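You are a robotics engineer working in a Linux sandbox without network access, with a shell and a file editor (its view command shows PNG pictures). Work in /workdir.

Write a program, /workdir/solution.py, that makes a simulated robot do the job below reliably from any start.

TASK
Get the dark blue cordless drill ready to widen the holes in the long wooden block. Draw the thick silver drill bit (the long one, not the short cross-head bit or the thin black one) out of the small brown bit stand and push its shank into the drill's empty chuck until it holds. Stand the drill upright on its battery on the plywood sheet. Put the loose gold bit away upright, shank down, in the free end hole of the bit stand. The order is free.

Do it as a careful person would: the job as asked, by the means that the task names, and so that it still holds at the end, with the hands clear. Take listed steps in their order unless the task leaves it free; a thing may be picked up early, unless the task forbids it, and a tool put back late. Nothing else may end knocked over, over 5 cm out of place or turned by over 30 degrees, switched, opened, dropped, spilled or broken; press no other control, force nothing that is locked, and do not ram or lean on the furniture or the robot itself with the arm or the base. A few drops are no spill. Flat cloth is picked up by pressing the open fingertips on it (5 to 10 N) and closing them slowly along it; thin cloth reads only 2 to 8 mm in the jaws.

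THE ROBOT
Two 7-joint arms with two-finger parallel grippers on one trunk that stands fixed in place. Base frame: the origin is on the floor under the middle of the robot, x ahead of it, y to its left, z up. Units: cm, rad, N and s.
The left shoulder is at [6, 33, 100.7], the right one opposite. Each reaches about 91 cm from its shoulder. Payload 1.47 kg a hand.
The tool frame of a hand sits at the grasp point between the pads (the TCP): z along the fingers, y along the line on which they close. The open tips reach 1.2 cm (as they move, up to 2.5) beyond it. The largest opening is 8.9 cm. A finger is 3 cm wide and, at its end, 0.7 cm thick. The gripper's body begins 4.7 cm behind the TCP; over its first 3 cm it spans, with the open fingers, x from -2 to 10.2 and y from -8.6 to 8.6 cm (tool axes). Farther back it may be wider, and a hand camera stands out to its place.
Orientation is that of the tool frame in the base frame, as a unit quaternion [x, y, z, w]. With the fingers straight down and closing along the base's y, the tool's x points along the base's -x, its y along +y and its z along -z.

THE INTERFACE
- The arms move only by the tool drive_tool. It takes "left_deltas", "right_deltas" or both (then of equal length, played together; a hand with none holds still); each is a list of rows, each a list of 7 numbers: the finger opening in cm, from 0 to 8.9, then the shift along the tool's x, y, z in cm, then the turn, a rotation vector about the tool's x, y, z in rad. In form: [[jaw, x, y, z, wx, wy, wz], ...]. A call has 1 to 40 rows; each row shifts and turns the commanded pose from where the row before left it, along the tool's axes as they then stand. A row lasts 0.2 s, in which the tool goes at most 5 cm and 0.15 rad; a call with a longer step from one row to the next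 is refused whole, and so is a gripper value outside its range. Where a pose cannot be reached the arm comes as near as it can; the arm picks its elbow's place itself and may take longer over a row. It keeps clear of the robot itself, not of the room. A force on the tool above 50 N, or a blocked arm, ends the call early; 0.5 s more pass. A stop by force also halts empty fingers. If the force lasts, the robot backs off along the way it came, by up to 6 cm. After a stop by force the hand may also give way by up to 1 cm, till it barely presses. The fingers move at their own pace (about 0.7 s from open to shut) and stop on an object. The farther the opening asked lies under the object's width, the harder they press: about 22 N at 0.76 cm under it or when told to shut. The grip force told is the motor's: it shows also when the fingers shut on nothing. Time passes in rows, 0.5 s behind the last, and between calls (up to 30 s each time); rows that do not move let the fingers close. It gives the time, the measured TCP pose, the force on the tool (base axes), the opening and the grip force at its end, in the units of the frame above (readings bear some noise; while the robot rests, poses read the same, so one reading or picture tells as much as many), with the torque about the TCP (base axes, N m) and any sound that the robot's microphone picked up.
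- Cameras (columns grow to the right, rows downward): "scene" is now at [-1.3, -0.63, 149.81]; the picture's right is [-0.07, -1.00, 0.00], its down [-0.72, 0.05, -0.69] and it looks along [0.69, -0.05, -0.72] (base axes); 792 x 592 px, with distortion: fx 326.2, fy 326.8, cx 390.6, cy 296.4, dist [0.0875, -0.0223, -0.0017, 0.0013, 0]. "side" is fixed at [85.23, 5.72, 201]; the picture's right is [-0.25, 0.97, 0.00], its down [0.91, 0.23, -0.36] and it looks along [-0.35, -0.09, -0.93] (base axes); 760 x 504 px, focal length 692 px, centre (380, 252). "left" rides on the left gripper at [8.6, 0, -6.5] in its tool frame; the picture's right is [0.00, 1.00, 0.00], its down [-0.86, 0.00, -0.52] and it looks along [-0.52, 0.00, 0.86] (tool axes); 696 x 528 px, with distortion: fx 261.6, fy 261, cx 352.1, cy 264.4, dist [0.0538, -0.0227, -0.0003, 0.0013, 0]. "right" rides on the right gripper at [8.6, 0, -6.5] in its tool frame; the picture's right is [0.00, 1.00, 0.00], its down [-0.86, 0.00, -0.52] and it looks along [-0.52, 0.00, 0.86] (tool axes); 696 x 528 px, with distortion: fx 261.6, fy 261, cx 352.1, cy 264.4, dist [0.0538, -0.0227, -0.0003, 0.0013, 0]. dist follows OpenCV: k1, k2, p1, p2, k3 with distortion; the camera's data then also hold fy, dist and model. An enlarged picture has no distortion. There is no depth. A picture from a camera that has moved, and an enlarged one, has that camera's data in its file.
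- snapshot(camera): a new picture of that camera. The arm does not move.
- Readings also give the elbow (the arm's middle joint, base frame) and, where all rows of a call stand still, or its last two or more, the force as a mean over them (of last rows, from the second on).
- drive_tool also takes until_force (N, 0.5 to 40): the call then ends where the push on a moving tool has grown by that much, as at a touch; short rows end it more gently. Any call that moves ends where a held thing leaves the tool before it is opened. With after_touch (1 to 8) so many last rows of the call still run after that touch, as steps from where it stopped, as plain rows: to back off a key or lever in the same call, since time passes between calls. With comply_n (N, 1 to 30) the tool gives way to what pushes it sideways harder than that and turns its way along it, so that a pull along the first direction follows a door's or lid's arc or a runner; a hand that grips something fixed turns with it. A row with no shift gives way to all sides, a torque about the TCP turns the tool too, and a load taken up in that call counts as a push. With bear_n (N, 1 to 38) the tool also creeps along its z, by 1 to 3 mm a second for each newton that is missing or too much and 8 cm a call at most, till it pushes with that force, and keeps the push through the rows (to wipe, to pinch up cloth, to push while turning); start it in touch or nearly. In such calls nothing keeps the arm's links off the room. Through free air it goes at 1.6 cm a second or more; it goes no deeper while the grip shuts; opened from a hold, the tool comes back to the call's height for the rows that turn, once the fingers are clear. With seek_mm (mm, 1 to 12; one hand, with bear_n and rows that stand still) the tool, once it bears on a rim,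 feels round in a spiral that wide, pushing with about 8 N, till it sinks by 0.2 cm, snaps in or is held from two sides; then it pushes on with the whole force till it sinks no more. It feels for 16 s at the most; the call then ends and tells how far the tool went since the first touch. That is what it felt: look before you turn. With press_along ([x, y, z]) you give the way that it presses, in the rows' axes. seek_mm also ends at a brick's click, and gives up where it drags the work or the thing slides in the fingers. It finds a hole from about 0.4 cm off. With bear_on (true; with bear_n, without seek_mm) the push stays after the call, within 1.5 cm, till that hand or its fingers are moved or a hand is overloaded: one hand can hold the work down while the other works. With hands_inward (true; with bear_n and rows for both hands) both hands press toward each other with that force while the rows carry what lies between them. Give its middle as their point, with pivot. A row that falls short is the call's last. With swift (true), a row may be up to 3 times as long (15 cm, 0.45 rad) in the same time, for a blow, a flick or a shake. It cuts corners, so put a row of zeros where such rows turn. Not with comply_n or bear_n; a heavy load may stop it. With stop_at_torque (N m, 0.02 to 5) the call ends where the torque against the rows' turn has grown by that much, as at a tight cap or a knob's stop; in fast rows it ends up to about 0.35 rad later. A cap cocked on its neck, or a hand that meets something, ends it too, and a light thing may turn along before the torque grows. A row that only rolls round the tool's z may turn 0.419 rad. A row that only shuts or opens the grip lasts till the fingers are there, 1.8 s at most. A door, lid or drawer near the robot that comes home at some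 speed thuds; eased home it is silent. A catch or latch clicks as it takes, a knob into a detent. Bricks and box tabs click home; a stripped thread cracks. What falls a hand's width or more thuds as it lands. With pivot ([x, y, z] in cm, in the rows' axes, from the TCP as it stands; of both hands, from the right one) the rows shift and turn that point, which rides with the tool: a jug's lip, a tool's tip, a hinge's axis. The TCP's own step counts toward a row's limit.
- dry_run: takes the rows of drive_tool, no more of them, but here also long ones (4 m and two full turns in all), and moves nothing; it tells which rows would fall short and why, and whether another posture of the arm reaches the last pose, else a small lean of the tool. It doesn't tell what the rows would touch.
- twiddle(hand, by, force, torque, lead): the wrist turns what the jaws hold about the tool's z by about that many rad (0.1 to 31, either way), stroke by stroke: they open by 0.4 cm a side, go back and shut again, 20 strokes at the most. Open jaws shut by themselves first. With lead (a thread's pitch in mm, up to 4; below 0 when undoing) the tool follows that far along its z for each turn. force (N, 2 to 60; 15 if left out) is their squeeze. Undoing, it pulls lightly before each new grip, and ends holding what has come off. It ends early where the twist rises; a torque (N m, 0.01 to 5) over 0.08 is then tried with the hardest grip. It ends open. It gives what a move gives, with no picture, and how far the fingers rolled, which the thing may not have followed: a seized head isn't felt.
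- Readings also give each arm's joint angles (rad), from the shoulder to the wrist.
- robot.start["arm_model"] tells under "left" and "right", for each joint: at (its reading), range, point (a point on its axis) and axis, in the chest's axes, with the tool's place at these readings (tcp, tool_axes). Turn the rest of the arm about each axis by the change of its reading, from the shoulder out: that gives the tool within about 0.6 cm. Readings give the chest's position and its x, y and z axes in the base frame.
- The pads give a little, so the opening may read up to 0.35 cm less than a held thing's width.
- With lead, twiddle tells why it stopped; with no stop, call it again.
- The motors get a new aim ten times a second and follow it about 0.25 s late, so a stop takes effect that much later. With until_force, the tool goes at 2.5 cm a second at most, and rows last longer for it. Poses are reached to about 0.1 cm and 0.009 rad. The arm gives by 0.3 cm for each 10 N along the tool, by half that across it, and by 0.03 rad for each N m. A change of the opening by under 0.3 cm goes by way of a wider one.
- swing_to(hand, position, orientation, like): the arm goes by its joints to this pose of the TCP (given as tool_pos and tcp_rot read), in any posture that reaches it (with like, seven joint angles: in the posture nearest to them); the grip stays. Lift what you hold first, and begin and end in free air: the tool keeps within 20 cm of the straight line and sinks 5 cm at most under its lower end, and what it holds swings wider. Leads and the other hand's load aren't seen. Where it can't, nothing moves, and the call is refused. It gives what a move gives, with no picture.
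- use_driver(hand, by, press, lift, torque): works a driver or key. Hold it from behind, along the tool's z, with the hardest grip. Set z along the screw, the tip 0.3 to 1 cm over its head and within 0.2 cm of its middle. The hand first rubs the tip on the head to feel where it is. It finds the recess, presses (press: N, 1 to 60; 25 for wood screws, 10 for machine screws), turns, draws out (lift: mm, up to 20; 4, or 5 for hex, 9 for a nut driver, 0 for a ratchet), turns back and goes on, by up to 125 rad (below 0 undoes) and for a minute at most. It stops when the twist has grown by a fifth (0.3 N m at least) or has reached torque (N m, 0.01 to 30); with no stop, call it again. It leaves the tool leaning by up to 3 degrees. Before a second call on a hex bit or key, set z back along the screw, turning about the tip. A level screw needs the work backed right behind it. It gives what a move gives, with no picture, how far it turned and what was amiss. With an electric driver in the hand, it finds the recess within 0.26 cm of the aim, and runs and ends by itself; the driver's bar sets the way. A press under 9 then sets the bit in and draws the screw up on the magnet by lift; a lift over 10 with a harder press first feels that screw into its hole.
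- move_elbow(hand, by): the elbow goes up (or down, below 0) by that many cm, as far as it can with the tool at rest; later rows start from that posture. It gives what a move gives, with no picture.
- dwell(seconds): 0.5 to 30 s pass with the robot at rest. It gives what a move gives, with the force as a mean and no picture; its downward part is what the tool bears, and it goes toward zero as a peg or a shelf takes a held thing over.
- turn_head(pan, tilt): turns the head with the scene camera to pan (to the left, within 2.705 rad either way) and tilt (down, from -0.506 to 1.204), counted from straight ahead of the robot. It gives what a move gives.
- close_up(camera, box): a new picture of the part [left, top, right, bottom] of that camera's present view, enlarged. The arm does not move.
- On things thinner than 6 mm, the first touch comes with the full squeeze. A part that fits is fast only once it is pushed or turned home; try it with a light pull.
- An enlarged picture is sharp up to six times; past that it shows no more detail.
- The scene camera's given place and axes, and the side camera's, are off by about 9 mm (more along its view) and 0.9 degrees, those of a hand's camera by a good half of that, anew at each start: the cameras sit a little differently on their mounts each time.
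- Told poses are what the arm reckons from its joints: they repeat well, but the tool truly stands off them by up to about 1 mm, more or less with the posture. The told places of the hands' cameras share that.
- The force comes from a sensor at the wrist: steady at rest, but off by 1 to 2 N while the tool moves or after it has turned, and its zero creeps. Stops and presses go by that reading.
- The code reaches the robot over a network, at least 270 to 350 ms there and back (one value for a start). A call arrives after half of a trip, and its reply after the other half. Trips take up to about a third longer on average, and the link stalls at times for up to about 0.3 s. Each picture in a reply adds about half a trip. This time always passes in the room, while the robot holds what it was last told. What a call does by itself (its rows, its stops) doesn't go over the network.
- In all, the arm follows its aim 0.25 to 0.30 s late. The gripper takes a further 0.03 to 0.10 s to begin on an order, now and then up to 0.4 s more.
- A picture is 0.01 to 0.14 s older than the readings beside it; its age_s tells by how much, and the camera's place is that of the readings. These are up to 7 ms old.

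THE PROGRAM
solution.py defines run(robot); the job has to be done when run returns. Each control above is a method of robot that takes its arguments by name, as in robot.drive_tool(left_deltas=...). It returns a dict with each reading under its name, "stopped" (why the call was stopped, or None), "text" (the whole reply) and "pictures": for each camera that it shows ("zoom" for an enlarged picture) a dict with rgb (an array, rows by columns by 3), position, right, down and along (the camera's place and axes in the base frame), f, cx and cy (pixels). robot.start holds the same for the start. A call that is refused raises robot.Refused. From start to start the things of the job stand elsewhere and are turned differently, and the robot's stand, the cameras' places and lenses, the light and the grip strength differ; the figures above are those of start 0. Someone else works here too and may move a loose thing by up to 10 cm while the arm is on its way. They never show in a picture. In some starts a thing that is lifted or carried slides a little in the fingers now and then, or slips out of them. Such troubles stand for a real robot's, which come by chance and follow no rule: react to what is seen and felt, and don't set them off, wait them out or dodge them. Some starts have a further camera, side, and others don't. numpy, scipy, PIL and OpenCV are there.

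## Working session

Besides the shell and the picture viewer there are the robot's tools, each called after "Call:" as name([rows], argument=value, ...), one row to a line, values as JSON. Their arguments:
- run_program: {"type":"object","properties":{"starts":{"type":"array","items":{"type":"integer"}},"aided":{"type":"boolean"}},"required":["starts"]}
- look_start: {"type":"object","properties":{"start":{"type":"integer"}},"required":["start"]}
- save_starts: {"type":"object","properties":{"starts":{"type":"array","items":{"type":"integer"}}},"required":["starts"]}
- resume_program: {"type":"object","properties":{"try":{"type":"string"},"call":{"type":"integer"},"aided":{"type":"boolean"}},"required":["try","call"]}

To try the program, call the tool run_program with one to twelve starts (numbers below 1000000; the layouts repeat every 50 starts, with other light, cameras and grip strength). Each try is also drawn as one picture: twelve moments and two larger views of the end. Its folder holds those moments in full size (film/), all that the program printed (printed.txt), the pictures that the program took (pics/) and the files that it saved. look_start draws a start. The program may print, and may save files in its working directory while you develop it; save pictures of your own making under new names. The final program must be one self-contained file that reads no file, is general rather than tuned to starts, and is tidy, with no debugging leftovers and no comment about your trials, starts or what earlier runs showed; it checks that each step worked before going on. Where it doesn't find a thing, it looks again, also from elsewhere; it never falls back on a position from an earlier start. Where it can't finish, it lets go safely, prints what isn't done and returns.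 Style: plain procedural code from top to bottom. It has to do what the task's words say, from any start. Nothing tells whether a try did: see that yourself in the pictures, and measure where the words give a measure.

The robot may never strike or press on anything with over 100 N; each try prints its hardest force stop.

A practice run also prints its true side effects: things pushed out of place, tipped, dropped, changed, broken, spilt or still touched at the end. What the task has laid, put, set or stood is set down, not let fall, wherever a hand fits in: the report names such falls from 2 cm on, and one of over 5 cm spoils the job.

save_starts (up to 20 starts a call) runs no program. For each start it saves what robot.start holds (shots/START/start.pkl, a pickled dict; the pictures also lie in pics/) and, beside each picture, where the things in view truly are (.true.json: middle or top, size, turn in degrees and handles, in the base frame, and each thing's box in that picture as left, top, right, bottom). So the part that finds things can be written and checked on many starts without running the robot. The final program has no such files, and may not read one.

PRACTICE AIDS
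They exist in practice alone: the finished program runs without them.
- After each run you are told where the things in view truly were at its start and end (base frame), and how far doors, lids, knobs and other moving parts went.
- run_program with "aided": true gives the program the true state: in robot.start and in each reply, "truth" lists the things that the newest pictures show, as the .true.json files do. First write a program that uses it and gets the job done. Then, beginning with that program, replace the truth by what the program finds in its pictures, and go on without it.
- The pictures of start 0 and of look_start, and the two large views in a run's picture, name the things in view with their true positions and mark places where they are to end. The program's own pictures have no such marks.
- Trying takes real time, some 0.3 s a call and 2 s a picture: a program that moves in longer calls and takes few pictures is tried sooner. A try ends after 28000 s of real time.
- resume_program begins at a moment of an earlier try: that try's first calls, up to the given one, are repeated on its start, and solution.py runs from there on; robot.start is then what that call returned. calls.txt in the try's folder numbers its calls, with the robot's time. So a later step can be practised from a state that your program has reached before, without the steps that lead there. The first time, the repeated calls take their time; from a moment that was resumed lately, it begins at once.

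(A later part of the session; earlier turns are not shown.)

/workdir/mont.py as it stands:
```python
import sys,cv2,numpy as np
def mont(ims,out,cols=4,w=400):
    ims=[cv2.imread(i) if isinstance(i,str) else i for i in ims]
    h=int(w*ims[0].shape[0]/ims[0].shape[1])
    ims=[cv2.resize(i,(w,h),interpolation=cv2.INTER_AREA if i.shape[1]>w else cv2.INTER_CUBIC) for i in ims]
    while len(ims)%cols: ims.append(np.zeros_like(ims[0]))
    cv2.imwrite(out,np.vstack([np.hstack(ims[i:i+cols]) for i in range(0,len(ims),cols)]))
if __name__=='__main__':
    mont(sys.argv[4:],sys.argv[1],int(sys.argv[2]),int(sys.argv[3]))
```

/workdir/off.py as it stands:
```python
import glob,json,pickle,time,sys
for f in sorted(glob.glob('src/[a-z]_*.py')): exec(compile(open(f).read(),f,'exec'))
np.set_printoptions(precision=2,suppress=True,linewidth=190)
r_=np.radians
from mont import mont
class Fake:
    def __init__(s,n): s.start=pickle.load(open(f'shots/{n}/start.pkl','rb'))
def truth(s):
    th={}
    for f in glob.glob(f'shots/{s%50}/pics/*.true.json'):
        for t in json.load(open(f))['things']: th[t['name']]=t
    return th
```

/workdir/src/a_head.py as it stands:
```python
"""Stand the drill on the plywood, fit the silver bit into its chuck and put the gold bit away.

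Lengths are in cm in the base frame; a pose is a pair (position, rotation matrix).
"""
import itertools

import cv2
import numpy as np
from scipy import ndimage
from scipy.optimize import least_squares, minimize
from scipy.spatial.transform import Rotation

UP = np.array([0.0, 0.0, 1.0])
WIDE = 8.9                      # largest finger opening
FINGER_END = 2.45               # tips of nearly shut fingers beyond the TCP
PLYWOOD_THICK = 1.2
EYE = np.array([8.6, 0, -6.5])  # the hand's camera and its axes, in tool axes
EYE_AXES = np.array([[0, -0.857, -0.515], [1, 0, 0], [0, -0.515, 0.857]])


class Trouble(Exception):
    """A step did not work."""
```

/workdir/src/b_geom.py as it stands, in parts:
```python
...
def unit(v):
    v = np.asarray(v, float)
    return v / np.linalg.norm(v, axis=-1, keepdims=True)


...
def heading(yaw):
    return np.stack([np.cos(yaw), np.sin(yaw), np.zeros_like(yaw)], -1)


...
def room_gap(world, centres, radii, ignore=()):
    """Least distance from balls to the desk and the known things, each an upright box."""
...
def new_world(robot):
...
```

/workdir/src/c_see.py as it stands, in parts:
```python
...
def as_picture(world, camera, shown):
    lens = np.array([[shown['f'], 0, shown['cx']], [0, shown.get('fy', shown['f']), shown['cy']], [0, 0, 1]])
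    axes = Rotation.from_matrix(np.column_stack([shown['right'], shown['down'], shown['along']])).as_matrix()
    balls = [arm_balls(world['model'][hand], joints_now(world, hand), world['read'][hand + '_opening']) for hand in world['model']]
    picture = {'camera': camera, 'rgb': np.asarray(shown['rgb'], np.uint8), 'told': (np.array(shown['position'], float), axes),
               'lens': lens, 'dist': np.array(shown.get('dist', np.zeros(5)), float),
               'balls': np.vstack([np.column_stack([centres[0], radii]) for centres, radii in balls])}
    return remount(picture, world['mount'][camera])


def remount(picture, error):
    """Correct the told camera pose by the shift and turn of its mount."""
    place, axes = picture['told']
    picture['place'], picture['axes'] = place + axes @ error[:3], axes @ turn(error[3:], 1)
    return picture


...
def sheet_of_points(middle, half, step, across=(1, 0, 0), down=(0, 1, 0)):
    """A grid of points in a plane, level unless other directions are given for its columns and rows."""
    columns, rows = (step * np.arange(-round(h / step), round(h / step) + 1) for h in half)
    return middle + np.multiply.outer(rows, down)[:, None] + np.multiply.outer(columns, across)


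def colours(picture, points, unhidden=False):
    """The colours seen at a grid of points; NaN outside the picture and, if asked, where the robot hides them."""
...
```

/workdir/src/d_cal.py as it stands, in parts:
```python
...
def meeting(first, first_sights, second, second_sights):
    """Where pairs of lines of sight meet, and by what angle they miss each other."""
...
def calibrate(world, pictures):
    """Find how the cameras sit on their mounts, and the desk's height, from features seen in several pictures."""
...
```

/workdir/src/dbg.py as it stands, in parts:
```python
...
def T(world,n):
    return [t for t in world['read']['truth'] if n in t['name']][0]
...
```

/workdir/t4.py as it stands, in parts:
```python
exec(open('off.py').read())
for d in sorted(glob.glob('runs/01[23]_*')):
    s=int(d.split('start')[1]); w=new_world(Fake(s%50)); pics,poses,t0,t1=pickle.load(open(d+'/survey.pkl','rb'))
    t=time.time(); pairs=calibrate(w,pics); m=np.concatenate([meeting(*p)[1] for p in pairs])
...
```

```bash
cd /workdir; cat > t5.py <<'E'
exec(open('off.py').read())
np.set_printoptions(precision=2)
for s in (17,21,33,13,36,18,3,38,27):
    w,pics,poses,t0,t1=pickle.load(open(f'v/sv{s}.pkl','rb'))
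    pairs=[p for p in calibrate(w,pics) if p[2]['camera']=='left']
    def fix(a,e):
        x=a[:,:2]/a[:,2:]; r2=(x*x).sum(1,keepdims=True)
        return unit(np.c_[x*(1+e[0]/100+e[3]/100*r2)+e[1:3]/262,np.ones(len(x))])
    def f(e,k=1):
        e=np.r_[e,np.zeros(10-len(e))]
        for p in pics[:8]: remount(p,e[:6]*[1,1,1,1/57,1/57,1/57])
        return np.concatenate([meeting(p[0],fix(p[1],e[6:]),p[2],fix(p[3],e[6:]))[k] for p in pairs])
    for n in (6,7,9,10):
        e=least_squares(f,np.r_[w['mount']['left']*[1,1,1,57,57,57],np.zeros(n-6)],loss='cauchy',f_scale=0.001).x
        h=f(e,0)[:,2]; print(s,n,f'{np.median(abs(f(e)))*1000:.2f} ply {np.median(h[abs(h-76.2)<0.5]):.2f} floor {np.median(h[abs(h)<3]):.2f}',e)
E
python3 t5.py
```

```text
17 6 0.65 ply 76.22 floor 0.04 [-0.02 -0.09  0.25  0.05 -0.06  0.27]
17 7 0.64 ply 76.20 floor 0.09 [-0.03 -0.08  0.14  0.06 -0.06  0.28 -0.19]
17 9 0.61 ply 76.22 floor -0.05 [-0.08 -0.11  0.21  0.11 -0.1   0.27 -0.1   0.48  0.38]
17 10 0.61 ply 76.22 floor -0.05 [-0.08 -0.13  0.26  0.1  -0.09  0.26 -0.07  0.46  0.43  0.08]
21 6 1.04 ply 76.10 floor 0.17 [ 0.37 -0.19  0.46  0.06  0.5  -0.06]
21 7 1.05 ply 76.10 floor 0.24 [ 0.37 -0.19  0.43  0.06  0.5  -0.06 -0.05]
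21 9 1.04 ply 76.08 floor 0.14 [ 0.32 -0.19  0.37  0.06  0.47 -0.07 -0.14  0.41  0.03]
21 10 1.05 ply 76.09 floor 0.18 [ 0.32 -0.16  0.31  0.07  0.46 -0.07 -0.2   0.48 -0.02 -0.09]
33 6 1.66 ply 76.29 floor -0.36 [-0.13 -0.01  0.46  0.42  0.28 -0.05]
33 7 1.63 ply 76.28 floor -0.26 [-0.15 -0.02  0.32  0.42  0.29 -0.05 -0.26]
33 9 1.63 ply 76.34 floor -0.30 [-0.2  -0.17  0.54  0.55  0.26 -0.05  0.08  0.43  1.38]
33 10 1.63 ply 76.33 floor -0.33 [-0.19 -0.19  0.59  0.53  0.26 -0.05  0.1   0.39  1.38  0.09]
13 6 1.02 ply 76.06 floor -0.22 [ 0.48 -0.46  0.53 -0.29  0.51 -0.07]
13 7 1.01 ply 76.05 floor 0.11 [ 0.47 -0.44  0.32 -0.27  0.52 -0.06 -0.42]
13 9 1.00 ply 76.05 floor 0.07 [ 0.45 -0.44  0.29 -0.27  0.51 -0.06 -0.48  0.17 -0.03]
13 10 1.01 ply 76.05 floor 0.14 [ 0.45 -0.4   0.23 -0.26  0.49 -0.05 -0.5   0.24 -0.13 -0.11]
36 6 1.03 ply 76.13 floor -0.00 [-0.07  0.16  0.42  0.2  -0.45  0.28]
36 7 1.01 ply 76.14 floor 0.17 [-0.07  0.18  0.27  0.21 -0.45  0.3  -0.3 ]
36 9 0.96 ply 76.16 floor 0.06 [-0.13  0.11  0.34  0.33 -0.48  0.26 -0.15  0.46  0.9 ]
36 10 0.97 ply 76.17 floor 0.05 [-0.13  0.09  0.38  0.32 -0.47  0.26 -0.11  0.42  0.96  0.06]
18 6 0.74 ply 76.27 floor -0.26 [0.05 0.04 0.02 0.24 0.09 0.02]
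18 7 0.73 ply 76.26 floor -0.14 [ 0.05  0.04 -0.07  0.24  0.09  0.03 -0.16]
18 9 0.69 ply 76.29 floor -0.14 [-0.    0.03 -0.07  0.26  0.05  0.01 -0.19  0.46  0.13]
18 10 0.68 ply 76.29 floor -0.11 [-0.    0.06 -0.12  0.27  0.04  0.02 -0.22  0.51  0.06 -0.08]
3 6 1.17 ply 76.10 floor 1.12 [ 0.13 -0.19  0.86 -0.16  0.09 -0.23]
3 7 1.17 ply 76.11 floor 1.33 [ 0.12 -0.19  0.72 -0.14  0.1  -0.22 -0.29]
3 9 1.13 ply 76.09 floor 1.20 [ 0.01 -0.17  0.63 -0.16  0.02 -0.25 -0.52  0.95 -0.17]
3 10 1.15 ply 76.10 floor 1.20 [ 0.01 -0.15  0.6  -0.15  0.   -0.25 -0.51  1.03 -0.2  -0.1 ]
38 6 1.02 ply 76.11 floor -0.37 [ 0.74 -0.41 -0.29  0.02 -0.09  0.15]
38 7 1.01 ply 76.10 floor -0.10 [ 0.73 -0.4  -0.43  0.03 -0.08  0.15 -0.27]
38 9 0.99 ply 76.11 floor -0.11 [ 0.72 -0.43 -0.39  0.06 -0.09  0.15 -0.21  0.1   0.29]
38 10 0.98 ply 76.11 floor -0.14 [ 0.72 -0.44 -0.36  0.05 -0.08  0.15 -0.2   0.08  0.27  0.04]
27 6 0.82 ply 76.09 floor -0.16 [ 0.12 -0.48 -0.26  0.04  0.34 -0.02]
27 7 0.81 ply 76.09 floor -0.24 [ 0.13 -0.49 -0.2   0.03  0.34 -0.03  0.11]
27 9 0.78 ply 76.09 floor -0.34 [ 0.04 -0.49 -0.31  0.02  0.27 -0.05 -0.07  0.77 -0.04]
27 10 0.78 ply 76.09 floor -0.34 [ 0.04 -0.47 -0.34  0.02  0.26 -0.04 -0.09  0.8  -0.07 -0.03]
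```

```bash
cd /workdir; sed -i "s/shown\['cx'\]\]/shown['cx'] - 0.5]/; s/shown\['cy'\]\]/shown['cy'] - 0.5]/" src/c_see.py; sed -i "s/^EYE_AXES.*/EYE_AXES = np.array([[0, -0.8563, -0.5165], [1, 0, 0], [0, -0.5165, 0.8563]])/" src/a_head.py; cat > t5.py <<'E'
exec(open('off.py').read())
ims=[]
for d in sorted(glob.glob('runs/01[23]_*')):
    s=int(d.split('start')[1]); w=new_world(Fake(s%50)); pics,poses,t0,t1=pickle.load(open(d+'/survey.pkl','rb'))
    for p in pics: p['lens'][:2,2]-=0.5
    calibrate(w,pics); pickle.dump((w,pics,poses,t0,t1),open(f'v/sv{s}.pkl','wb'))
    pts=sheet_of_points(np.array([1.5,0,0.]),(6.5,2.5),0.02,(0,1,0),(0,0,-1))
    out=f'{s:2d} desk {w["desk"]:.2f} '
    for m in (np.zeros(6),w['mount']['left']):
        g=np.max([colours(remount(dict(p,told=(EYE,EYE_AXES)),m),pts).mean(2) for p in pics[:8]],0)
        g=cv2.GaussianBlur(g,None,2)
        def edge(prof,coord,sign):
            d=sign*np.gradient(prof); k=d.argmax(); ww=np.maximum(d-0.5*d[k],0)*(abs(np.arange(len(d))-k)<8); return (ww*coord).sum()/ww.sum()
        y=pts[0,:,1]; z=pts[:,0,2]; row=g[(z>0.2)&(z<0.7)].mean(0)
        yl=edge(row[y<-4.7],y[y<-4.7],-1); yr=edge(row[y>4.7],y[y>4.7],1)
        zl=edge(g[:,abs(y-yl-0.25)<.1].mean(1),z,-1); zr=edge(g[:,abs(y-yr+0.25)<.1].mean(1),z,-1)
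        out+=f' | mid {(yl+yr)/2:5.2f} w {yr-yl:5.2f} z {zl:5.2f} {zr:5.2f}'
    print(out); ims.append(cv2.cvtColor(np.clip(g*1.5,0,255).astype(np.uint8),cv2.COLOR_GRAY2BGR))
mont(ims[:6],'v/a.jpg',3,500)
E
python3 t5.py
```

```text
 0 desk 74.95  | mid  0.17 w  9.92 z  1.05  1.17 | mid  0.04 w 10.40 z  1.04  1.05
 7 desk 75.13  | mid -0.24 w 10.36 z  0.32  0.44 | mid -0.02 w 10.39 z  1.08  1.07
13 desk 74.86  | mid -0.47 w 10.44 z  0.41  0.41 | mid -0.07 w 10.40 z  1.19  1.19
17 desk 75.03  | mid  0.13 w 10.46 z  0.67  0.73 | mid  0.01 w 10.46 z  0.98  0.99
18 desk 75.11  | mid  0.01 w 10.30 z  0.89  0.92 | mid  0.02 w 10.32 z  0.95  0.98
21 desk 74.90  | mid -0.40 w 10.37 z  0.69  0.69 | mid  0.00 w 10.36 z  1.12  1.12
27 desk 74.92  | mid -0.13 w  9.71 z  0.38  0.40 | mid -0.04 w 10.40 z  1.01  1.02
29 desk 74.96  | mid -0.18 w 10.57 z  1.06  0.98 | mid -0.02 w 10.40 z  1.05  1.04
 3 desk 74.86  | mid -0.13 w 10.92 z  0.44  0.38 | mid -0.03 w 10.49 z  1.01  1.01
33 desk 75.13  | mid  0.15 w 10.57 z  0.45  0.49 | mid -0.01 w 10.49 z  0.89  0.91
34 desk 75.02  | mid  0.10 w  9.65 z  0.66  0.69 | mid  0.02 w 10.40 z  1.05  1.06
36 desk 74.99  | mid  0.25 w 10.94 z  1.01  1.02 | mid -0.01 w 10.45 z  1.02  0.99
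38 desk 74.94  | mid -0.00 w 10.95 z  0.43 -1.77 | mid -0.04 w 10.43 z  0.98  0.97
 5 desk 74.97  | mid  0.17 w 10.64 z  0.92  1.07 | mid  0.00 w 10.38 z  0.92  0.91
```

View /workdir/v/a.jpg

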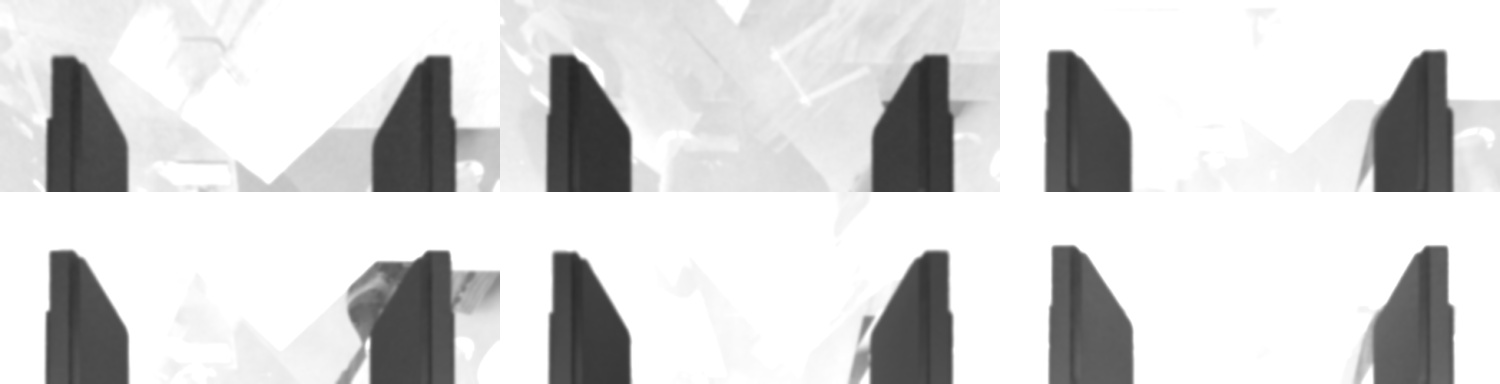

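```bash
cd /workdir; cat > t5.py <<'E'
exec(open('off.py').read())
import warnings; warnings.simplefilter('ignore')
ims=[]
def ft(c): l=np.log(c+8); return np.stack([l.mean(-1),l[...,0]-l[...,1],l[...,1]-l[...,2]],-1)
for s in (0,7,3,5,13,17,18,21,27,29,33,34,36,38):
    w,pics,poses,t0,t1=pickle.load(open(f'v/sv{s}.pkl','rb')); th=truth(s); o=np.array(th['cordless angle drill']['centre'])-[65,33.1,94.4]
    h=np.array(th['first bit stand hole']['top'])+2.4*UP; u=heading(r_(th['first bit stand hole']['yaw'])); v=np.cross(UP,u)
    R={'desk':sheet_of_points(o+[58,47,75],(6,4),.2),'ply':sheet_of_points(o+[58,-25,76.2],(10,8),.2),'blk':sheet_of_points(o+[55.6,-4.2,85.1],(15,3),.2),'stand':sheet_of_points(h-5.25*u+2*v,(6,.6),.2,u,v),'gold':sheet_of_points(o+[56.5,20,75.4],(2.5,.15),.1),'clamp':sheet_of_points(o+[42.4,5.5,83],(1,.3),.1),'body':sheet_of_points(o+[65,35.1,88],(.5,.5),.1)}
    F={k:np.array([np.nanmedian(ft(colours(p,g,True)),axis=(0,1)) for p in pics]) for k,g in R.items()}
    D=np.nanmedian(F['desk'][:8],0)
    print(f'{s:2d}',int(np.exp(D[0])-8),D[1:],*[f'{k}{np.nanmedian(F[k][:8],0)-D}' for k in list(R)[1:]])
    if s in(7,3,36): print('   ',F['desk'].T.round(2).tolist(),'\n   ',F['ply'].T.round(2).tolist())
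    ims.append(pics[5]['rgb'][:400,:,::-1])
mont(ims[2:],'v/a.jpg',4,480)
E
python3 t5.py
```

```text
 0 136 [0.07 0.12] ply[0.19 0.07 0.18] blk[0.09 0.02 0.22] stand[-0.27  0.21  0.31] gold[-0.24  0.16  0.4 ] clamp[-0.78 -0.03 -0.44] body[-1.22 -0.11 -0.17]
 7 142 [0.02 0.13] ply[0.03 0.06 0.18] blk[-0.01  0.01  0.22] stand[-0.36  0.19  0.29] gold[-0.24  0.12  0.35] clamp[-0.9  -0.06 -0.47] body[-1.45 -0.12 -0.14]
    [[5.010000228881836, 5.070000171661377, 4.980000019073486, 4.980000019073486, 5.0, 5.019999980926514, 5.019999980926514, 5.019999980926514, 4.980000019073486], [0.019999999552965164, 0.019999999552965164, 0.029999999329447746, 0.029999999329447746, 0.019999999552965164, 0.019999999552965164, 0.05000000074505806, 0.019999999552965164, 0.07999999821186066], [0.12999999523162842, 0.12999999523162842, 0.11999999731779099, 0.12999999523162842, 0.12999999523162842, 0.12999999523162842, 0.1599999964237213, 0.11999999731779099, 0.17000000178813934]] 
    [[5.039999961853027, 5.079999923706055, 4.949999809265137, 5.010000228881836, 5.059999942779541, 5.070000171661377, 5.039999961853027, 5.059999942779541, 5.03000020980835], [0.07999999821186066, 0.07999999821186066, 0.07999999821186066, 0.09000000357627869, 0.07999999821186066, 0.07999999821186066, 0.10999999940395355, 0.07999999821186066, 0.15000000596046448], [0.3100000023841858, 0.3100000023841858, 0.3100000023841858, 0.3100000023841858, 0.3100000023841858, 0.3100000023841858, 0.3400000035762787, 0.3100000023841858, 0.36000001430511475]]
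 3 133 [0.07 0.14] ply[0.13 0.07 0.19] blk[0.06 0.02 0.22] stand[-0.38  0.22  0.33] gold[-0.18  0.13  0.33] clamp[-0.82 -0.03 -0.42] body[-1.44 -0.12 -0.16]
    [[4.889999866485596, 4.920000076293945, 4.940000057220459, 4.989999771118164, 5.03000020980835, 4.96999979019165, 4.940000057220459, 5.010000228881836, 5.230000019073486], [0.07000000029802322, 0.07000000029802322, 0.07000000029802322, 0.07000000029802322, 0.07000000029802322, 0.07000000029802322, 0.07000000029802322, 0.07000000029802322, 0.019999999552965164], [0.14000000059604645, 0.14000000059604645, 0.14000000059604645, 0.14000000059604645, 0.14000000059604645, 0.14000000059604645, 0.14000000059604645, 0.14000000059604645, 0.12999999523162842]] 
    [[5.050000190734863, 5.079999923706055, nan, 5.099999904632568, 5.130000114440918, 5.079999923706055, 5.079999923706055, 5.159999847412109, 5.369999885559082], [0.14000000059604645, 0.14000000059604645, nan, 0.14000000059604645, 0.12999999523162842, 0.14000000059604645, 0.14000000059604645, 0.14000000059604645, 0.07999999821186066], [0.3199999928474426, 0.3199999928474426, nan, 0.33000001311302185, 0.3400000035762787, 0.3199999928474426, 0.33000001311302185, 0.3499999940395355, 0.3100000023841858]]
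 5 175 [0.03 0.13] ply[0.17 0.06 0.18] blk[0.08 0.03 0.21] stand[-0.31  0.22  0.37] gold[-0.23  0.14  0.43] clamp[-0.78 -0.02 -0.41] body[-1.41 -0.08 -0.12]
13 158 [0.05 0.11] ply[0.13 0.07 0.19] blk[0.05 0.02 0.22] stand[-0.31  0.22  0.33] gold[-0.2   0.13  0.38] clamp[-0.82 -0.04 -0.42] body[-1.31 -0.13 -0.15]
17 165 [0.04 0.08] ply[0.15 0.06 0.18] blk[0.07 0.02 0.22] stand[-0.33  0.22  0.32] gold[-0.28  0.15  0.41] clamp[-0.85 -0.04 -0.44] body[-1.36 -0.12 -0.18]
18 158 [0.04 0.11] ply[0.17 0.06 0.18] blk[0.09 0.02 0.21] stand[-0.36  0.17  0.28] gold[-0.18  0.12  0.37] clamp[-0.81 -0.04 -0.41] body[-1.46 -0.15 -0.17]
21 184 [0.05 0.15] ply[ 0.2  -0.04  0.17] blk[0.12 0.02 0.22] stand[-0.21  0.2   0.33] gold[-0.21  0.12  0.36] clamp[-0.74 -0.02 -0.41] body[-1.21 -0.11 -0.16]
27 162 [0.02 0.09] ply[0.19 0.07 0.19] blk[0.09 0.03 0.21] stand[-0.28  0.19  0.33] gold[-0.52  0.17  0.45] clamp[-0.81 -0.02 -0.41] body[-1.28 -0.12 -0.13]
29 148 [0.05 0.13] ply[0.13 0.07 0.18] blk[0.06 0.02 0.22] stand[-0.3   0.17  0.28] gold[-0.2   0.13  0.37] clamp[-0.78 -0.04 -0.4 ] body[-1.36 -0.12 -0.16]
33 134 [0.04 0.14] ply[0.16 0.08 0.19] blk[0.08 0.03 0.23] stand[-0.2   0.19  0.27] gold[-0.22  0.13  0.33] clamp[-0.78 -0.03 -0.4 ] body[-1.38 -0.07 -0.14]
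34 147 [0.03 0.09] ply[0.13 0.07 0.19] blk[0.06 0.02 0.22] stand[-0.3   0.18  0.29] gold[-0.23  0.13  0.35] clamp[-0.81 -0.03 -0.43] body[-1.37 -0.17 -0.2 ]
36 140 [0.11 0.17] ply[0.14 0.07 0.19] blk[0.06 0.02 0.22] stand[-0.34  0.19  0.3 ] gold[-0.22  0.14  0.35] clamp[-0.85 -0.02 -0.43] body[-1.38 -0.14 -0.2 ]
    [[4.949999809265137, 5.059999942779541, 4.949999809265137, 5.0, 5.019999980926514, 5.0, 4.940000057220459, 5.0, 4.909999847412109], [0.10999999940395355, 0.10999999940395355, 0.10999999940395355, 0.10999999940395355, 0.10999999940395355, 0.10999999940395355, 0.15000000596046448, 0.10999999940395355, 0.05000000074505806], [0.17000000178813934, 0.15000000596046448, 0.1599999964237213, 0.17000000178813934, 0.17000000178813934, 0.17000000178813934, 0.20999999344348907, 0.17000000178813934, 0.11999999731779099]] 
    [[5.119999885559082, 5.199999809265137, nan, 5.150000095367432, 5.139999866485596, 5.150000095367432, 5.079999923706055, 5.170000076293945, 5.070000171661377], [0.18000000715255737, 0.18000000715255737, nan, 0.1899999976158142, 0.17000000178813934, 0.18000000715255737, 0.2199999988079071, 0.18000000715255737, 0.12999999523162842], [0.3499999940395355, 0.3499999940395355, nan, 0.3499999940395355, 0.3700000047683716, 0.3499999940395355, 0.4000000059604645, 0.36000001430511475, 0.3100000023841858]]
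38 142 [0.02 0.14] ply[0.11 0.07 0.18] blk[0.05 0.02 0.22] stand[-0.33  0.21  0.31] gold[-0.3   0.16  0.4 ] clamp[-0.88 -0.03 -0.42] body[-1.56 -0.14 -0.14]
```

View /workdir/v/a.jpg

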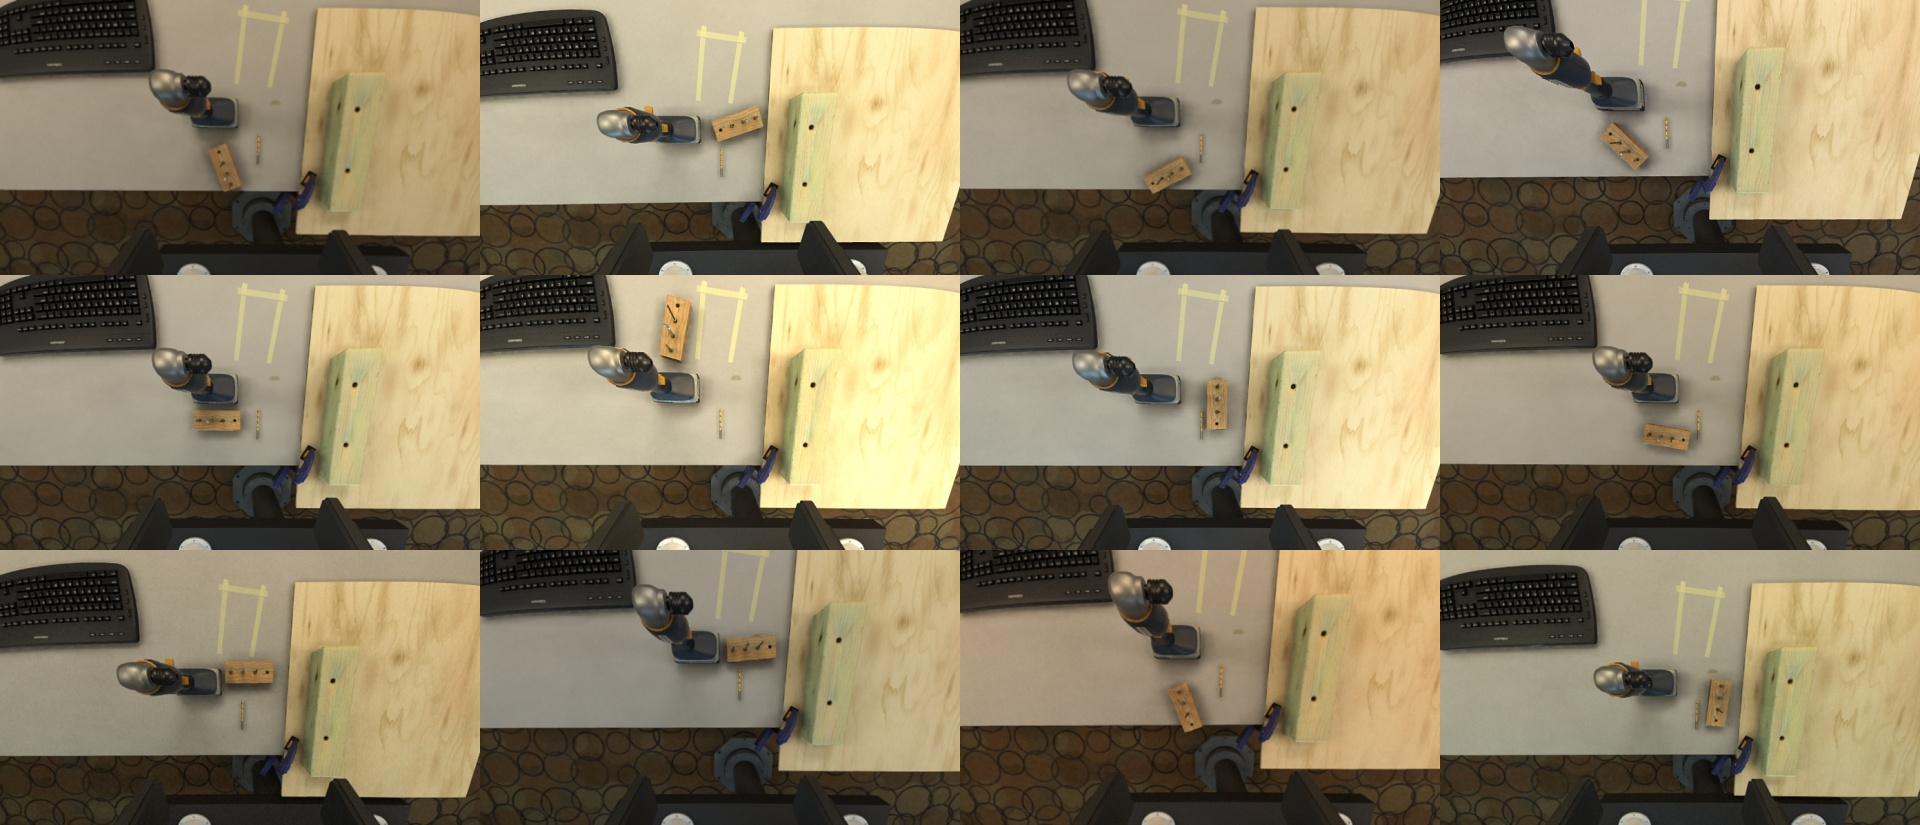

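```bash
cd /workdir; cat > src/e_find.py <<'E'

# ---------------------------------------------------------------- finding things

def ramp(value, zero, one):
    return np.clip((value - zero) / (one - zero), 0, 1)


def tint(rgb):
    """Lightness, redness and yellowness as logarithms."""
    red, green, blue = np.moveaxis(np.log(rgb + 8), -1, 0)
    return np.stack([(red + green + blue) / 3, red - green, green - blue], -1)


def desk_tint(world, pictures):
    """The grey of the desk as one camera sees it; all colours are judged against it."""
    points = sheet_of_points(np.array([65, 15, world['desk']]), (25, 45), 0.5)
    seen = np.vstack([tint(colours(picture, points, True)).reshape(-1, 3) for picture in pictures])
    seen = seen[seen[:, 0] > np.nanpercentile(seen[:, 0], 90) - 0.5]
    return np.median(seen[seen[:, 2] < np.percentile(seen[:, 2], 15) + 0.06], 0)


def shade(world, picture, points, kind, unhidden=True):
    """How much each point looks like a kind of surface, from 0 to 1."""
    light, red, yellow = np.moveaxis(tint(colours(picture, points, unhidden)) - world['grey'][picture['camera']], -1, 0)
    return {'dark': ramp(light, -0.4, -0.9),
            'pale wood': ramp(yellow, 0.05, 0.11) * ramp(light, -0.6, -0.35),
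            'brown': ramp(red, 0.09, 0.15) * ramp(light, -1.0, -0.7),
            'orange': ramp(red, 0.12, 0.25) * ramp(yellow, 0.3, 0.55) * ramp(light, -1.4, -1.0),
            'gold': ramp(red, 0.03, 0.1) * ramp(yellow, 0.22, 0.38),
            'violet': ramp(yellow, -0.25, -0.36)}[kind]


def agreed(world, pictures, points, kind, power=2):
    """The shade of points over all pictures that show them; only what truly lies at the points agrees."""
    shades = np.array([shade(world, picture, points, kind) for picture in pictures])
    return (np.nansum(shades, 0) / np.maximum(np.isfinite(shades).sum(0), len(pictures) / 3)) ** power


def patch(u, v, half_length, half_width, rim=0):
    """Weights that average over a rectangle, less the average over a rim round it."""
    step = np.hypot(u[0, 1] - u[0, 0], v[0, 1] - v[0, 0])
    beyond = np.maximum(abs(u) - half_length, abs(v) - half_width)
    inner = ramp(beyond, step / 2, -step / 2)
    outer = ramp(beyond - rim, step / 2, -step / 2) - inner
    return inner / inner.sum() - outer / max(outer.sum(), 1e-9)


def hoop(u, v, radius, width):
    """Weights that average along a circle."""
    weights = np.exp(-0.5 * ((np.hypot(u, v) - radius) / width) ** 2)
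    return weights / weights.sum()


def best_fit(points, layers, size, yaws):
    """Place, yaw and score of the best fit of a pattern; a layer is a map and a function that gives its weights."""
    step = np.linalg.norm(points[0, 1] - points[0, 0])
    near = sheet_of_points(np.zeros(3), (size, size), step)
    best = (None, None, -np.inf)
    for yaw in yaws:
        u, v = near @ heading(yaw), near @ heading(yaw + np.pi / 2)
        score = sum(cv2.filter2D(np.float32(layer), -1, weights(u, v), borderType=cv2.BORDER_CONSTANT) for layer, weights in layers)
        if score.max() > best[2]:
            best = (points.reshape(-1, 3)[score.argmax()], yaw, score.max())
    return best


def work_area(world, height, step):
    return sheet_of_points(np.array([62, 0, world['desk'] + height]), (38, 66), step)


def find_fixtures(world, pictures):
    """Note the wooden block and the clamp as obstacles, and the spots on the plywood with room for the drill."""
    points = work_area(world, BLOCK_HEIGHT, 0.4)
    holes = (agreed(world, pictures, points, 'dark'), lambda u, v: hoop(abs(u) - 7.6, v, 0, 0.4) - hoop(abs(u) - 7.6, v, 1.8, 0.4))
    wood = (agreed(world, pictures, points, 'pale wood'), lambda u, v: patch(u, v, 17, 4))
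    top, yaw, score = best_fit(points, [holes, wood], 18, np.radians(np.arange(0, 180, 3)))
    print('block', top, np.degrees(yaw), score)
    if score < 1.15:
        raise Trouble('the wooden block is not in sight')
    world['boxes']['block'] = (top, np.array([18.5, 4.8]), yaw)
    points = work_area(world, 6, 0.4)
    clamp = (agreed(world, pictures, points, 'violet'), lambda u, v: patch(u, v, 5, 1))
    top, yaw, score = best_fit(points, [clamp], 6, np.radians(np.arange(0, 180, 10)))
    print('clamp', top, np.degrees(yaw), score)
    if score > 0.1:
        world['boxes']['clamp'] = (top + 3 * UP, np.array([9, 2.5]), yaw)
    points = work_area(world, PLYWOOD_THICK, 1)
    sheet = ndimage.binary_fill_holes(agreed(world, pictures, points, 'pale wood') > 0.3)
    roomy = (ndimage.distance_transform_edt(np.pad(sheet, 1))[1:-1, 1:-1] > 22) & (room_gap(world, points[..., None, :] + 7 * UP, np.zeros(1)) > 9.9)
    print('ply', points[sheet].mean(0), roomy.sum(), points[roomy].min(0), points[roomy].max(0))
    if not roomy.any():
        raise Trouble('the plywood sheet is not in sight')
    world['spots'] = points[roomy]


def find_drill(world, pictures, points):
    """The middle of the upright drill's orange ring among level points at its height, and the yaw of the chuck."""
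    ring = (agreed(world, pictures, points, 'orange', 1), lambda u, v: 2 * (hoop(u, v, RING_RADIUS, 0.25) - hoop(u, v, 4, 0.4)))
    body = (agreed(world, pictures, points - 3 * UP, 'dark'), lambda u, v: patch(u, v, 1.5, 1.5) / 2)
    handle = (agreed(world, pictures, points - 16 * UP, 'dark'), lambda u, v: patch(u, v, 1, 1) / 2)
    battery = (agreed(world, pictures, points - 23.5 * UP, 'dark'), lambda u, v: patch(u - 2.3, v, 6, 3.5, 3))
    place, yaw, score = best_fit(points, [ring, body, handle, battery], 13, np.radians(np.arange(0, 360, 6)))
    print('drill', place, np.degrees(yaw), score)
    return find_ring(world, pictures, place, 1), yaw


def find_ring(world, pictures, near, doubt):
    """The exact middle of the orange ring."""
    points = sheet_of_points(near, (doubt + 4, doubt + 4), 0.04)
    orange = np.nansum([shade(world, picture, points, 'orange', False) for picture in pictures], 0) / len(pictures)
    place, _, score = best_fit(points, [(orange, lambda u, v: hoop(u, v, RING_RADIUS, 0.1) - hoop(u, v, 3.4, 0.2))], 4, [0.0])
    print('ring', place, score)
    return place


def find_stand(world, pictures, points, yaws):
    """The middle of the stand's top among level points at its height, and the yaw of its row of holes."""
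    top = (agreed(world, pictures, points, 'brown'), lambda u, v: patch(u, v, 7, 3, 1.2))
    place, yaw, score = best_fit(points, [top], 9.5, yaws)
    print('stand', place, np.degrees(yaw), score)
    return place, yaw

E
sed -i "s/^EYE = np/BLOCK_HEIGHT = 10.1\nRING_HEIGHT, RING_RADIUS = 28.4, 2.5\nSTAND_HEIGHT = 3.4\nEYE = np/" src/a_head.py
cat > t5.py <<'E'
exec(open('off.py').read())
import builtins
def print(*a): builtins.print(*[(np.round(x[:2]-o[:2],2) if isinstance(x,np.ndarray) else round(float(x),2) if not isinstance(x,str) else x) for x in a],end=' | ')
for s in (0,7,3,5,13,17,18,21,27,29,33,34,36,38):
    w,pics,poses,t0,t1=pickle.load(open(f'v/sv{s}.pkl','rb')); th=truth(s); o=np.array(th['cordless angle drill']['centre'])-[65,33.1,94.4]
    t=time.time(); print(s)
    w['grey']={'left':desk_tint(w,pics[:8]),'scene':desk_tint(w,pics[8:])}
    find_fixtures(w,pics); find_drill(w,pics,work_area(w,RING_HEIGHT,0.4))
    o=np.array(th['first bit stand hole']['top'])-5.25*heading(r_(th['first bit stand hole']['yaw']))
    find_stand(w,pics,work_area(w,STAND_HEIGHT,0.4),r_(np.arange(0,180,6))); print(th['first bit stand hole']['yaw']%180,time.time()-t); builtins.print()
g=[]
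for s in range(40):
    w=new_world(Fake(s)); g.append([np.exp(desk_tint(w,[as_picture(w,c,w['read']['pictures'][c])])[0])-8 for c in('left','scene')])
builtins.print(np.sort(np.array(g).T,1).astype(int))
E
python3 t5.py
```

```text
0.0 | block [57.2 -3.2] 0.0 1.5 | clamp [41.2  6. ] 150.0 0.76 | ply [ 58.76 -24.47] 300.0 [ 48. -35.] [ 68. -18.] | drill [65.2 35.2] 270.0 1.48 | ring [65.16 35.08] 0.09 | stand [-0.04 -0.27] 0.0 0.73 | 3.0 2.77 | 
7.0 | block [57.6 -3.2] 0.0 1.52 | clamp [41.6  6. ] 150.0 0.74 | ply [ 58.6  -24.33] 308.0 [ 48. -35.] [ 68. -18.] | drill [65.2 35.2] 270.0 1.68 | ring [65.16 35.04] 0.11 | stand [ 0.03 -0.25] 156.0 0.76 | 157.0 2.7 | 
3.0 | block [57.2 -3.2] 0.0 1.35 | clamp [41.2  6. ] 150.0 0.68 | ply [ 58.61 -23.87] 272.0 [ 48. -34.] [ 68. -18.] | drill [65.2 35.2] 270.0 1.57 | ring [65.2  34.88] 0.09 | stand [-0.04 -0.19] 18.0 0.75 | 19.0 2.57 | 
5.0 | block [57.4 -3. ] 0.0 1.62 | clamp [41.   6.2] 150.0 0.74 | ply [ 60.4  -24.54] 278.0 [ 51. -35.] [ 68. -18.] | drill [65.  35.4] 276.0 1.59 | ring [65.16 35.08] 0.09 | stand [-0.32  0.19] 108.0 0.56 | 108.0 3.53 | 
13.0 | block [57.6 -3. ] 0.0 1.47 | clamp [41.2  6.2] 150.0 0.73 | ply [ 58.61 -24.37] 307.0 [ 48. -35.] [ 68. -18.] | drill [65.2 35.4] 276.0 1.65 | ring [65.28 35.24] 0.12 | stand [-0.06 -0.26] 120.0 0.67 | 118.0 3.91 | 
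17.0 | block [57.4 -2.8] 0.0 1.6 | clamp [41.   6.4] 150.0 0.76 | ply [ 58.55 -24.15] 316.0 [ 48. -35.] [ 68. -18.] | drill [65.4 35.6] 270.0 1.55 | ring [65.28 35.36] 0.09 | stand [-0.12 -0.25] 42.0 0.65 | 44.0 2.5 | 
18.0 | block [57.2 -2.8] 0.0 1.48 | clamp [40.8  6.4] 150.0 0.7 | ply [ 58.73 -24.  ] 279.0 [ 48. -34.] [ 68. -18.] | drill [65.2 35.2] 234.0 1.57 | ring [65.08 35.32] 0.11 | stand [-0.19 -0.15] 90.0 0.67 | 89.0 2.69 | 
21.0 | block [57.6 -3. ] 0.0 1.48 | clamp [41.6  5.8] 150.0 0.75 | ply [ 59.4  -24.26] 292.0 [ 48. -35.] [ 68. -18.] | drill [65.2 35.4] 276.0 1.51 | ring [65.36 35.  ] 0.12 | stand [-0.01 -0.47] 168.0 0.59 | 166.0 2.53 | 
27.0 | block [57.6 -3. ] 0.0 1.5 | clamp [41.2  6.2] 150.0 0.75 | ply [ 58.75 -24.45] 329.0 [ 48. -35.] [ 68. -18.] | drill [65.2 35.8] 276.0 1.57 | ring [65.28 35.2 ] 0.1 | stand [-0.35  0.01] 0.0 0.72 | 1.0 2.98 | 
29.0 | block [57.6 -2.8] 0.0 1.58 | clamp [41.2  6.4] 150.0 0.72 | ply [ 58.67 -23.78] 279.0 [ 48. -34.] [ 68. -18.] | drill [65.6 35.2] 270.0 1.58 | ring [65.36 35.2 ] 0.09 | stand [0.28 0.11] 78.0 0.65 | 81.0 2.67 | 
33.0 | block [57.4 -3. ] 0.0 1.47 | clamp [41.4  6.2] 150.0 0.73 | ply [ 60.54 -24.54] 266.0 [ 51. -35.] [ 68. -18.] | drill [65.  35.8] 270.0 1.62 | ring [65.08 35.4 ] 0.09 | stand [0.   0.15] 90.0 0.61 | 90.0 2.86 | 
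34.0 | block [57.4 -3.2] 0.0 1.5 | clamp [41.4  6. ] 150.0 0.7 | ply [ 58.95 -24.2 ] 278.0 [ 48. -34.] [ 68. -18.] | drill [65.4 35.2] 276.0 1.59 | ring [65.28 35.  ] 0.13 | stand [-0.23 -0.44] 96.0 0.73 | 94.0 2.83 | 
36.0 | block [57.4 -3.2] 0.0 1.46 | clamp [41.  6.] 150.0 0.71 | ply [ 58.56 -23.71] 278.0 [ 48. -34.] [ 68. -18.] | drill [65.4 35.2] 276.0 1.58 | ring [65.32 35.  ] 0.1 | stand [-0.16 -0.11] 18.0 0.68 | 19.0 2.65 | 
38.0 | block [57.4 -2.8] 0.0 1.46 | clamp [41.   6.4] 150.0 0.7 | ply [ 60.27 -23.91] 268.0 [ 51. -34.] [ 68. -18.] | drill [65.  35.2] 270.0 1.63 | ring [65.   35.08] 0.08 | stand [ 0.07 -0.04] 174.0 0.7 | 175.0 3.36 | 
[[118 118 120 120 122 127 130 130 131 131 132 133 133 134 135 136 136 138 139 141 141 142 142 143 143 144 148 149 153 155 156 158 159 160 161 165 174 179 183 197]
 [113 115 119 125 128 128 128 129 130 130 131 131 134 135 136 136 139 140 140 141 142 143 144 145 145 145 147 149 152 158 164 164 165 166 169 171 172 174 181 224]]
```

```bash
cd /workdir; cat > t5.py <<'E'
exec(open('off.py').read())
def show(c): return np.nan_to_num(c)[...,::-1].clip(0,255).astype(np.uint8)
def sh(m): return show(np.dstack([m]*3)*255)
ims=[]
for s in (18,):
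    w,pics,poses,t0,t1=pickle.load(open(f'v/sv{s}.pkl','rb')); th=truth(s); o=np.array(th['cordless angle drill']['centre'])-[65,33.1,94.4]
    w['grey']={'left':desk_tint(w,pics[:8]),'scene':desk_tint(w,pics[8:])}
    pts=sheet_of_points(o+[65,35.1,103.4],(5,5),0.04)
    for p in pics:
        im=show(colours(p,pts)).copy(); cv2.circle(im,(125,125),62,(0,255,0),1); ims.append(im)
    for p in pics: ims.append(sh(shade(w,p,pts,'orange')))
    for z in (106.2,100,87,81,79.9,78,76.5): ims.append(sh(agreed(w,pics,sheet_of_points(o+[65,35.1,z],(12,12),0.1),'dark')))
    for z in (96.2,93): ims.append(sh(agreed(w,pics,sheet_of_points(o+[65,35.1,z],(12,12),0.1),'orange',1)))
mont(ims,'v/a.jpg',9,210)
E
python3 t5.py
```

```text
(no output)
```

View /workdir/v/a.jpg

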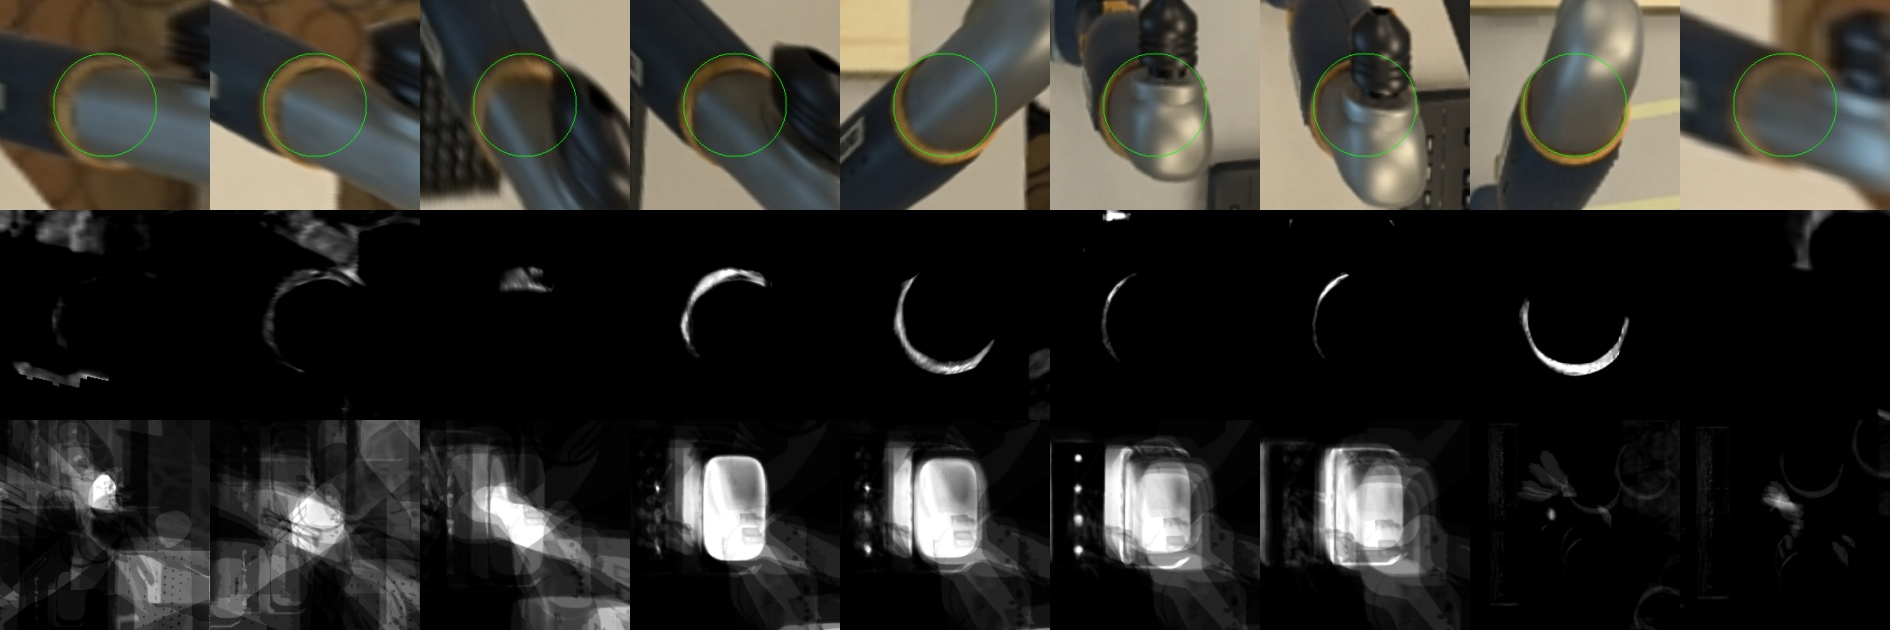

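```bash
cd /workdir; cat > t5.py <<'E'
exec(open('off.py').read())
from scipy.spatial import cKDTree
res=[]
for s in (0,7,3,5,13,17,18,21,27,29,33,34,36,38):
    w,pics,poses,t0,t1=pickle.load(open(f'v/sv{s}.pkl','rb')); th=truth(s); o=np.array(th['cordless angle drill']['centre'])-[65,33.1,94.4]
    w['grey']={'left':desk_tint(w,pics[:8]),'scene':desk_tint(w,pics[8:])}
    c=o+[65,35.1,103.2]; pts=sheet_of_points(c,(4,4),0.05); rr=np.linalg.norm(pts-c,axis=2); obs=[]
    for p in pics[:8]:
        m=(shade(w,p,pts,'orange')>0.3)&(abs(rr-2.5)<0.7)
        if m.sum()>20: obs.append((p,unit(pts[m]-p['place']),np.linalg.norm(c-p['place'])))
    a=np.linspace(0,2*np.pi,3000)
    def f(e):
        ring=c+e[:3]+np.c_[e[3]*np.cos(a),e[4]*np.sin(a),0*a]
        return np.concatenate([cKDTree(unit(ring-p['place'])).query(d)[0]*r for p,d,r in obs])
    e=least_squares(f,[0,0,0,2.5,2.5],loss='soft_l1',f_scale=0.15).x; res.append(e); 
print(np.array(res).T,np.mean(res,0))
E
python3 t5.py
```

```text
[[ 0.03  0.19 -0.06 -0.01  0.13  0.11 -0.    0.2   0.05  0.14 -0.01  0.05 -0.03 -0.08]
 [ 0.01 -0.06 -0.03  0.11  0.15  0.25  0.21 -0.05  0.21  0.2   0.37 -0.06  0.02  0.12]
 [ 0.33  0.27  0.33  0.42  0.13  0.38  0.37  0.23  0.31  0.41  0.51  0.39  0.48  0.51]
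 [ 2.46  2.47  2.4   2.42  2.42  2.47  2.41  2.45  2.44  2.43  2.44  2.4   2.36  2.46]
 [ 2.46  2.46  2.52  2.45  2.44  2.43  2.55  2.4   2.42  2.49  2.45  2.56  2.54  2.58]] [0.05 0.1  0.36 2.43 2.48]
```

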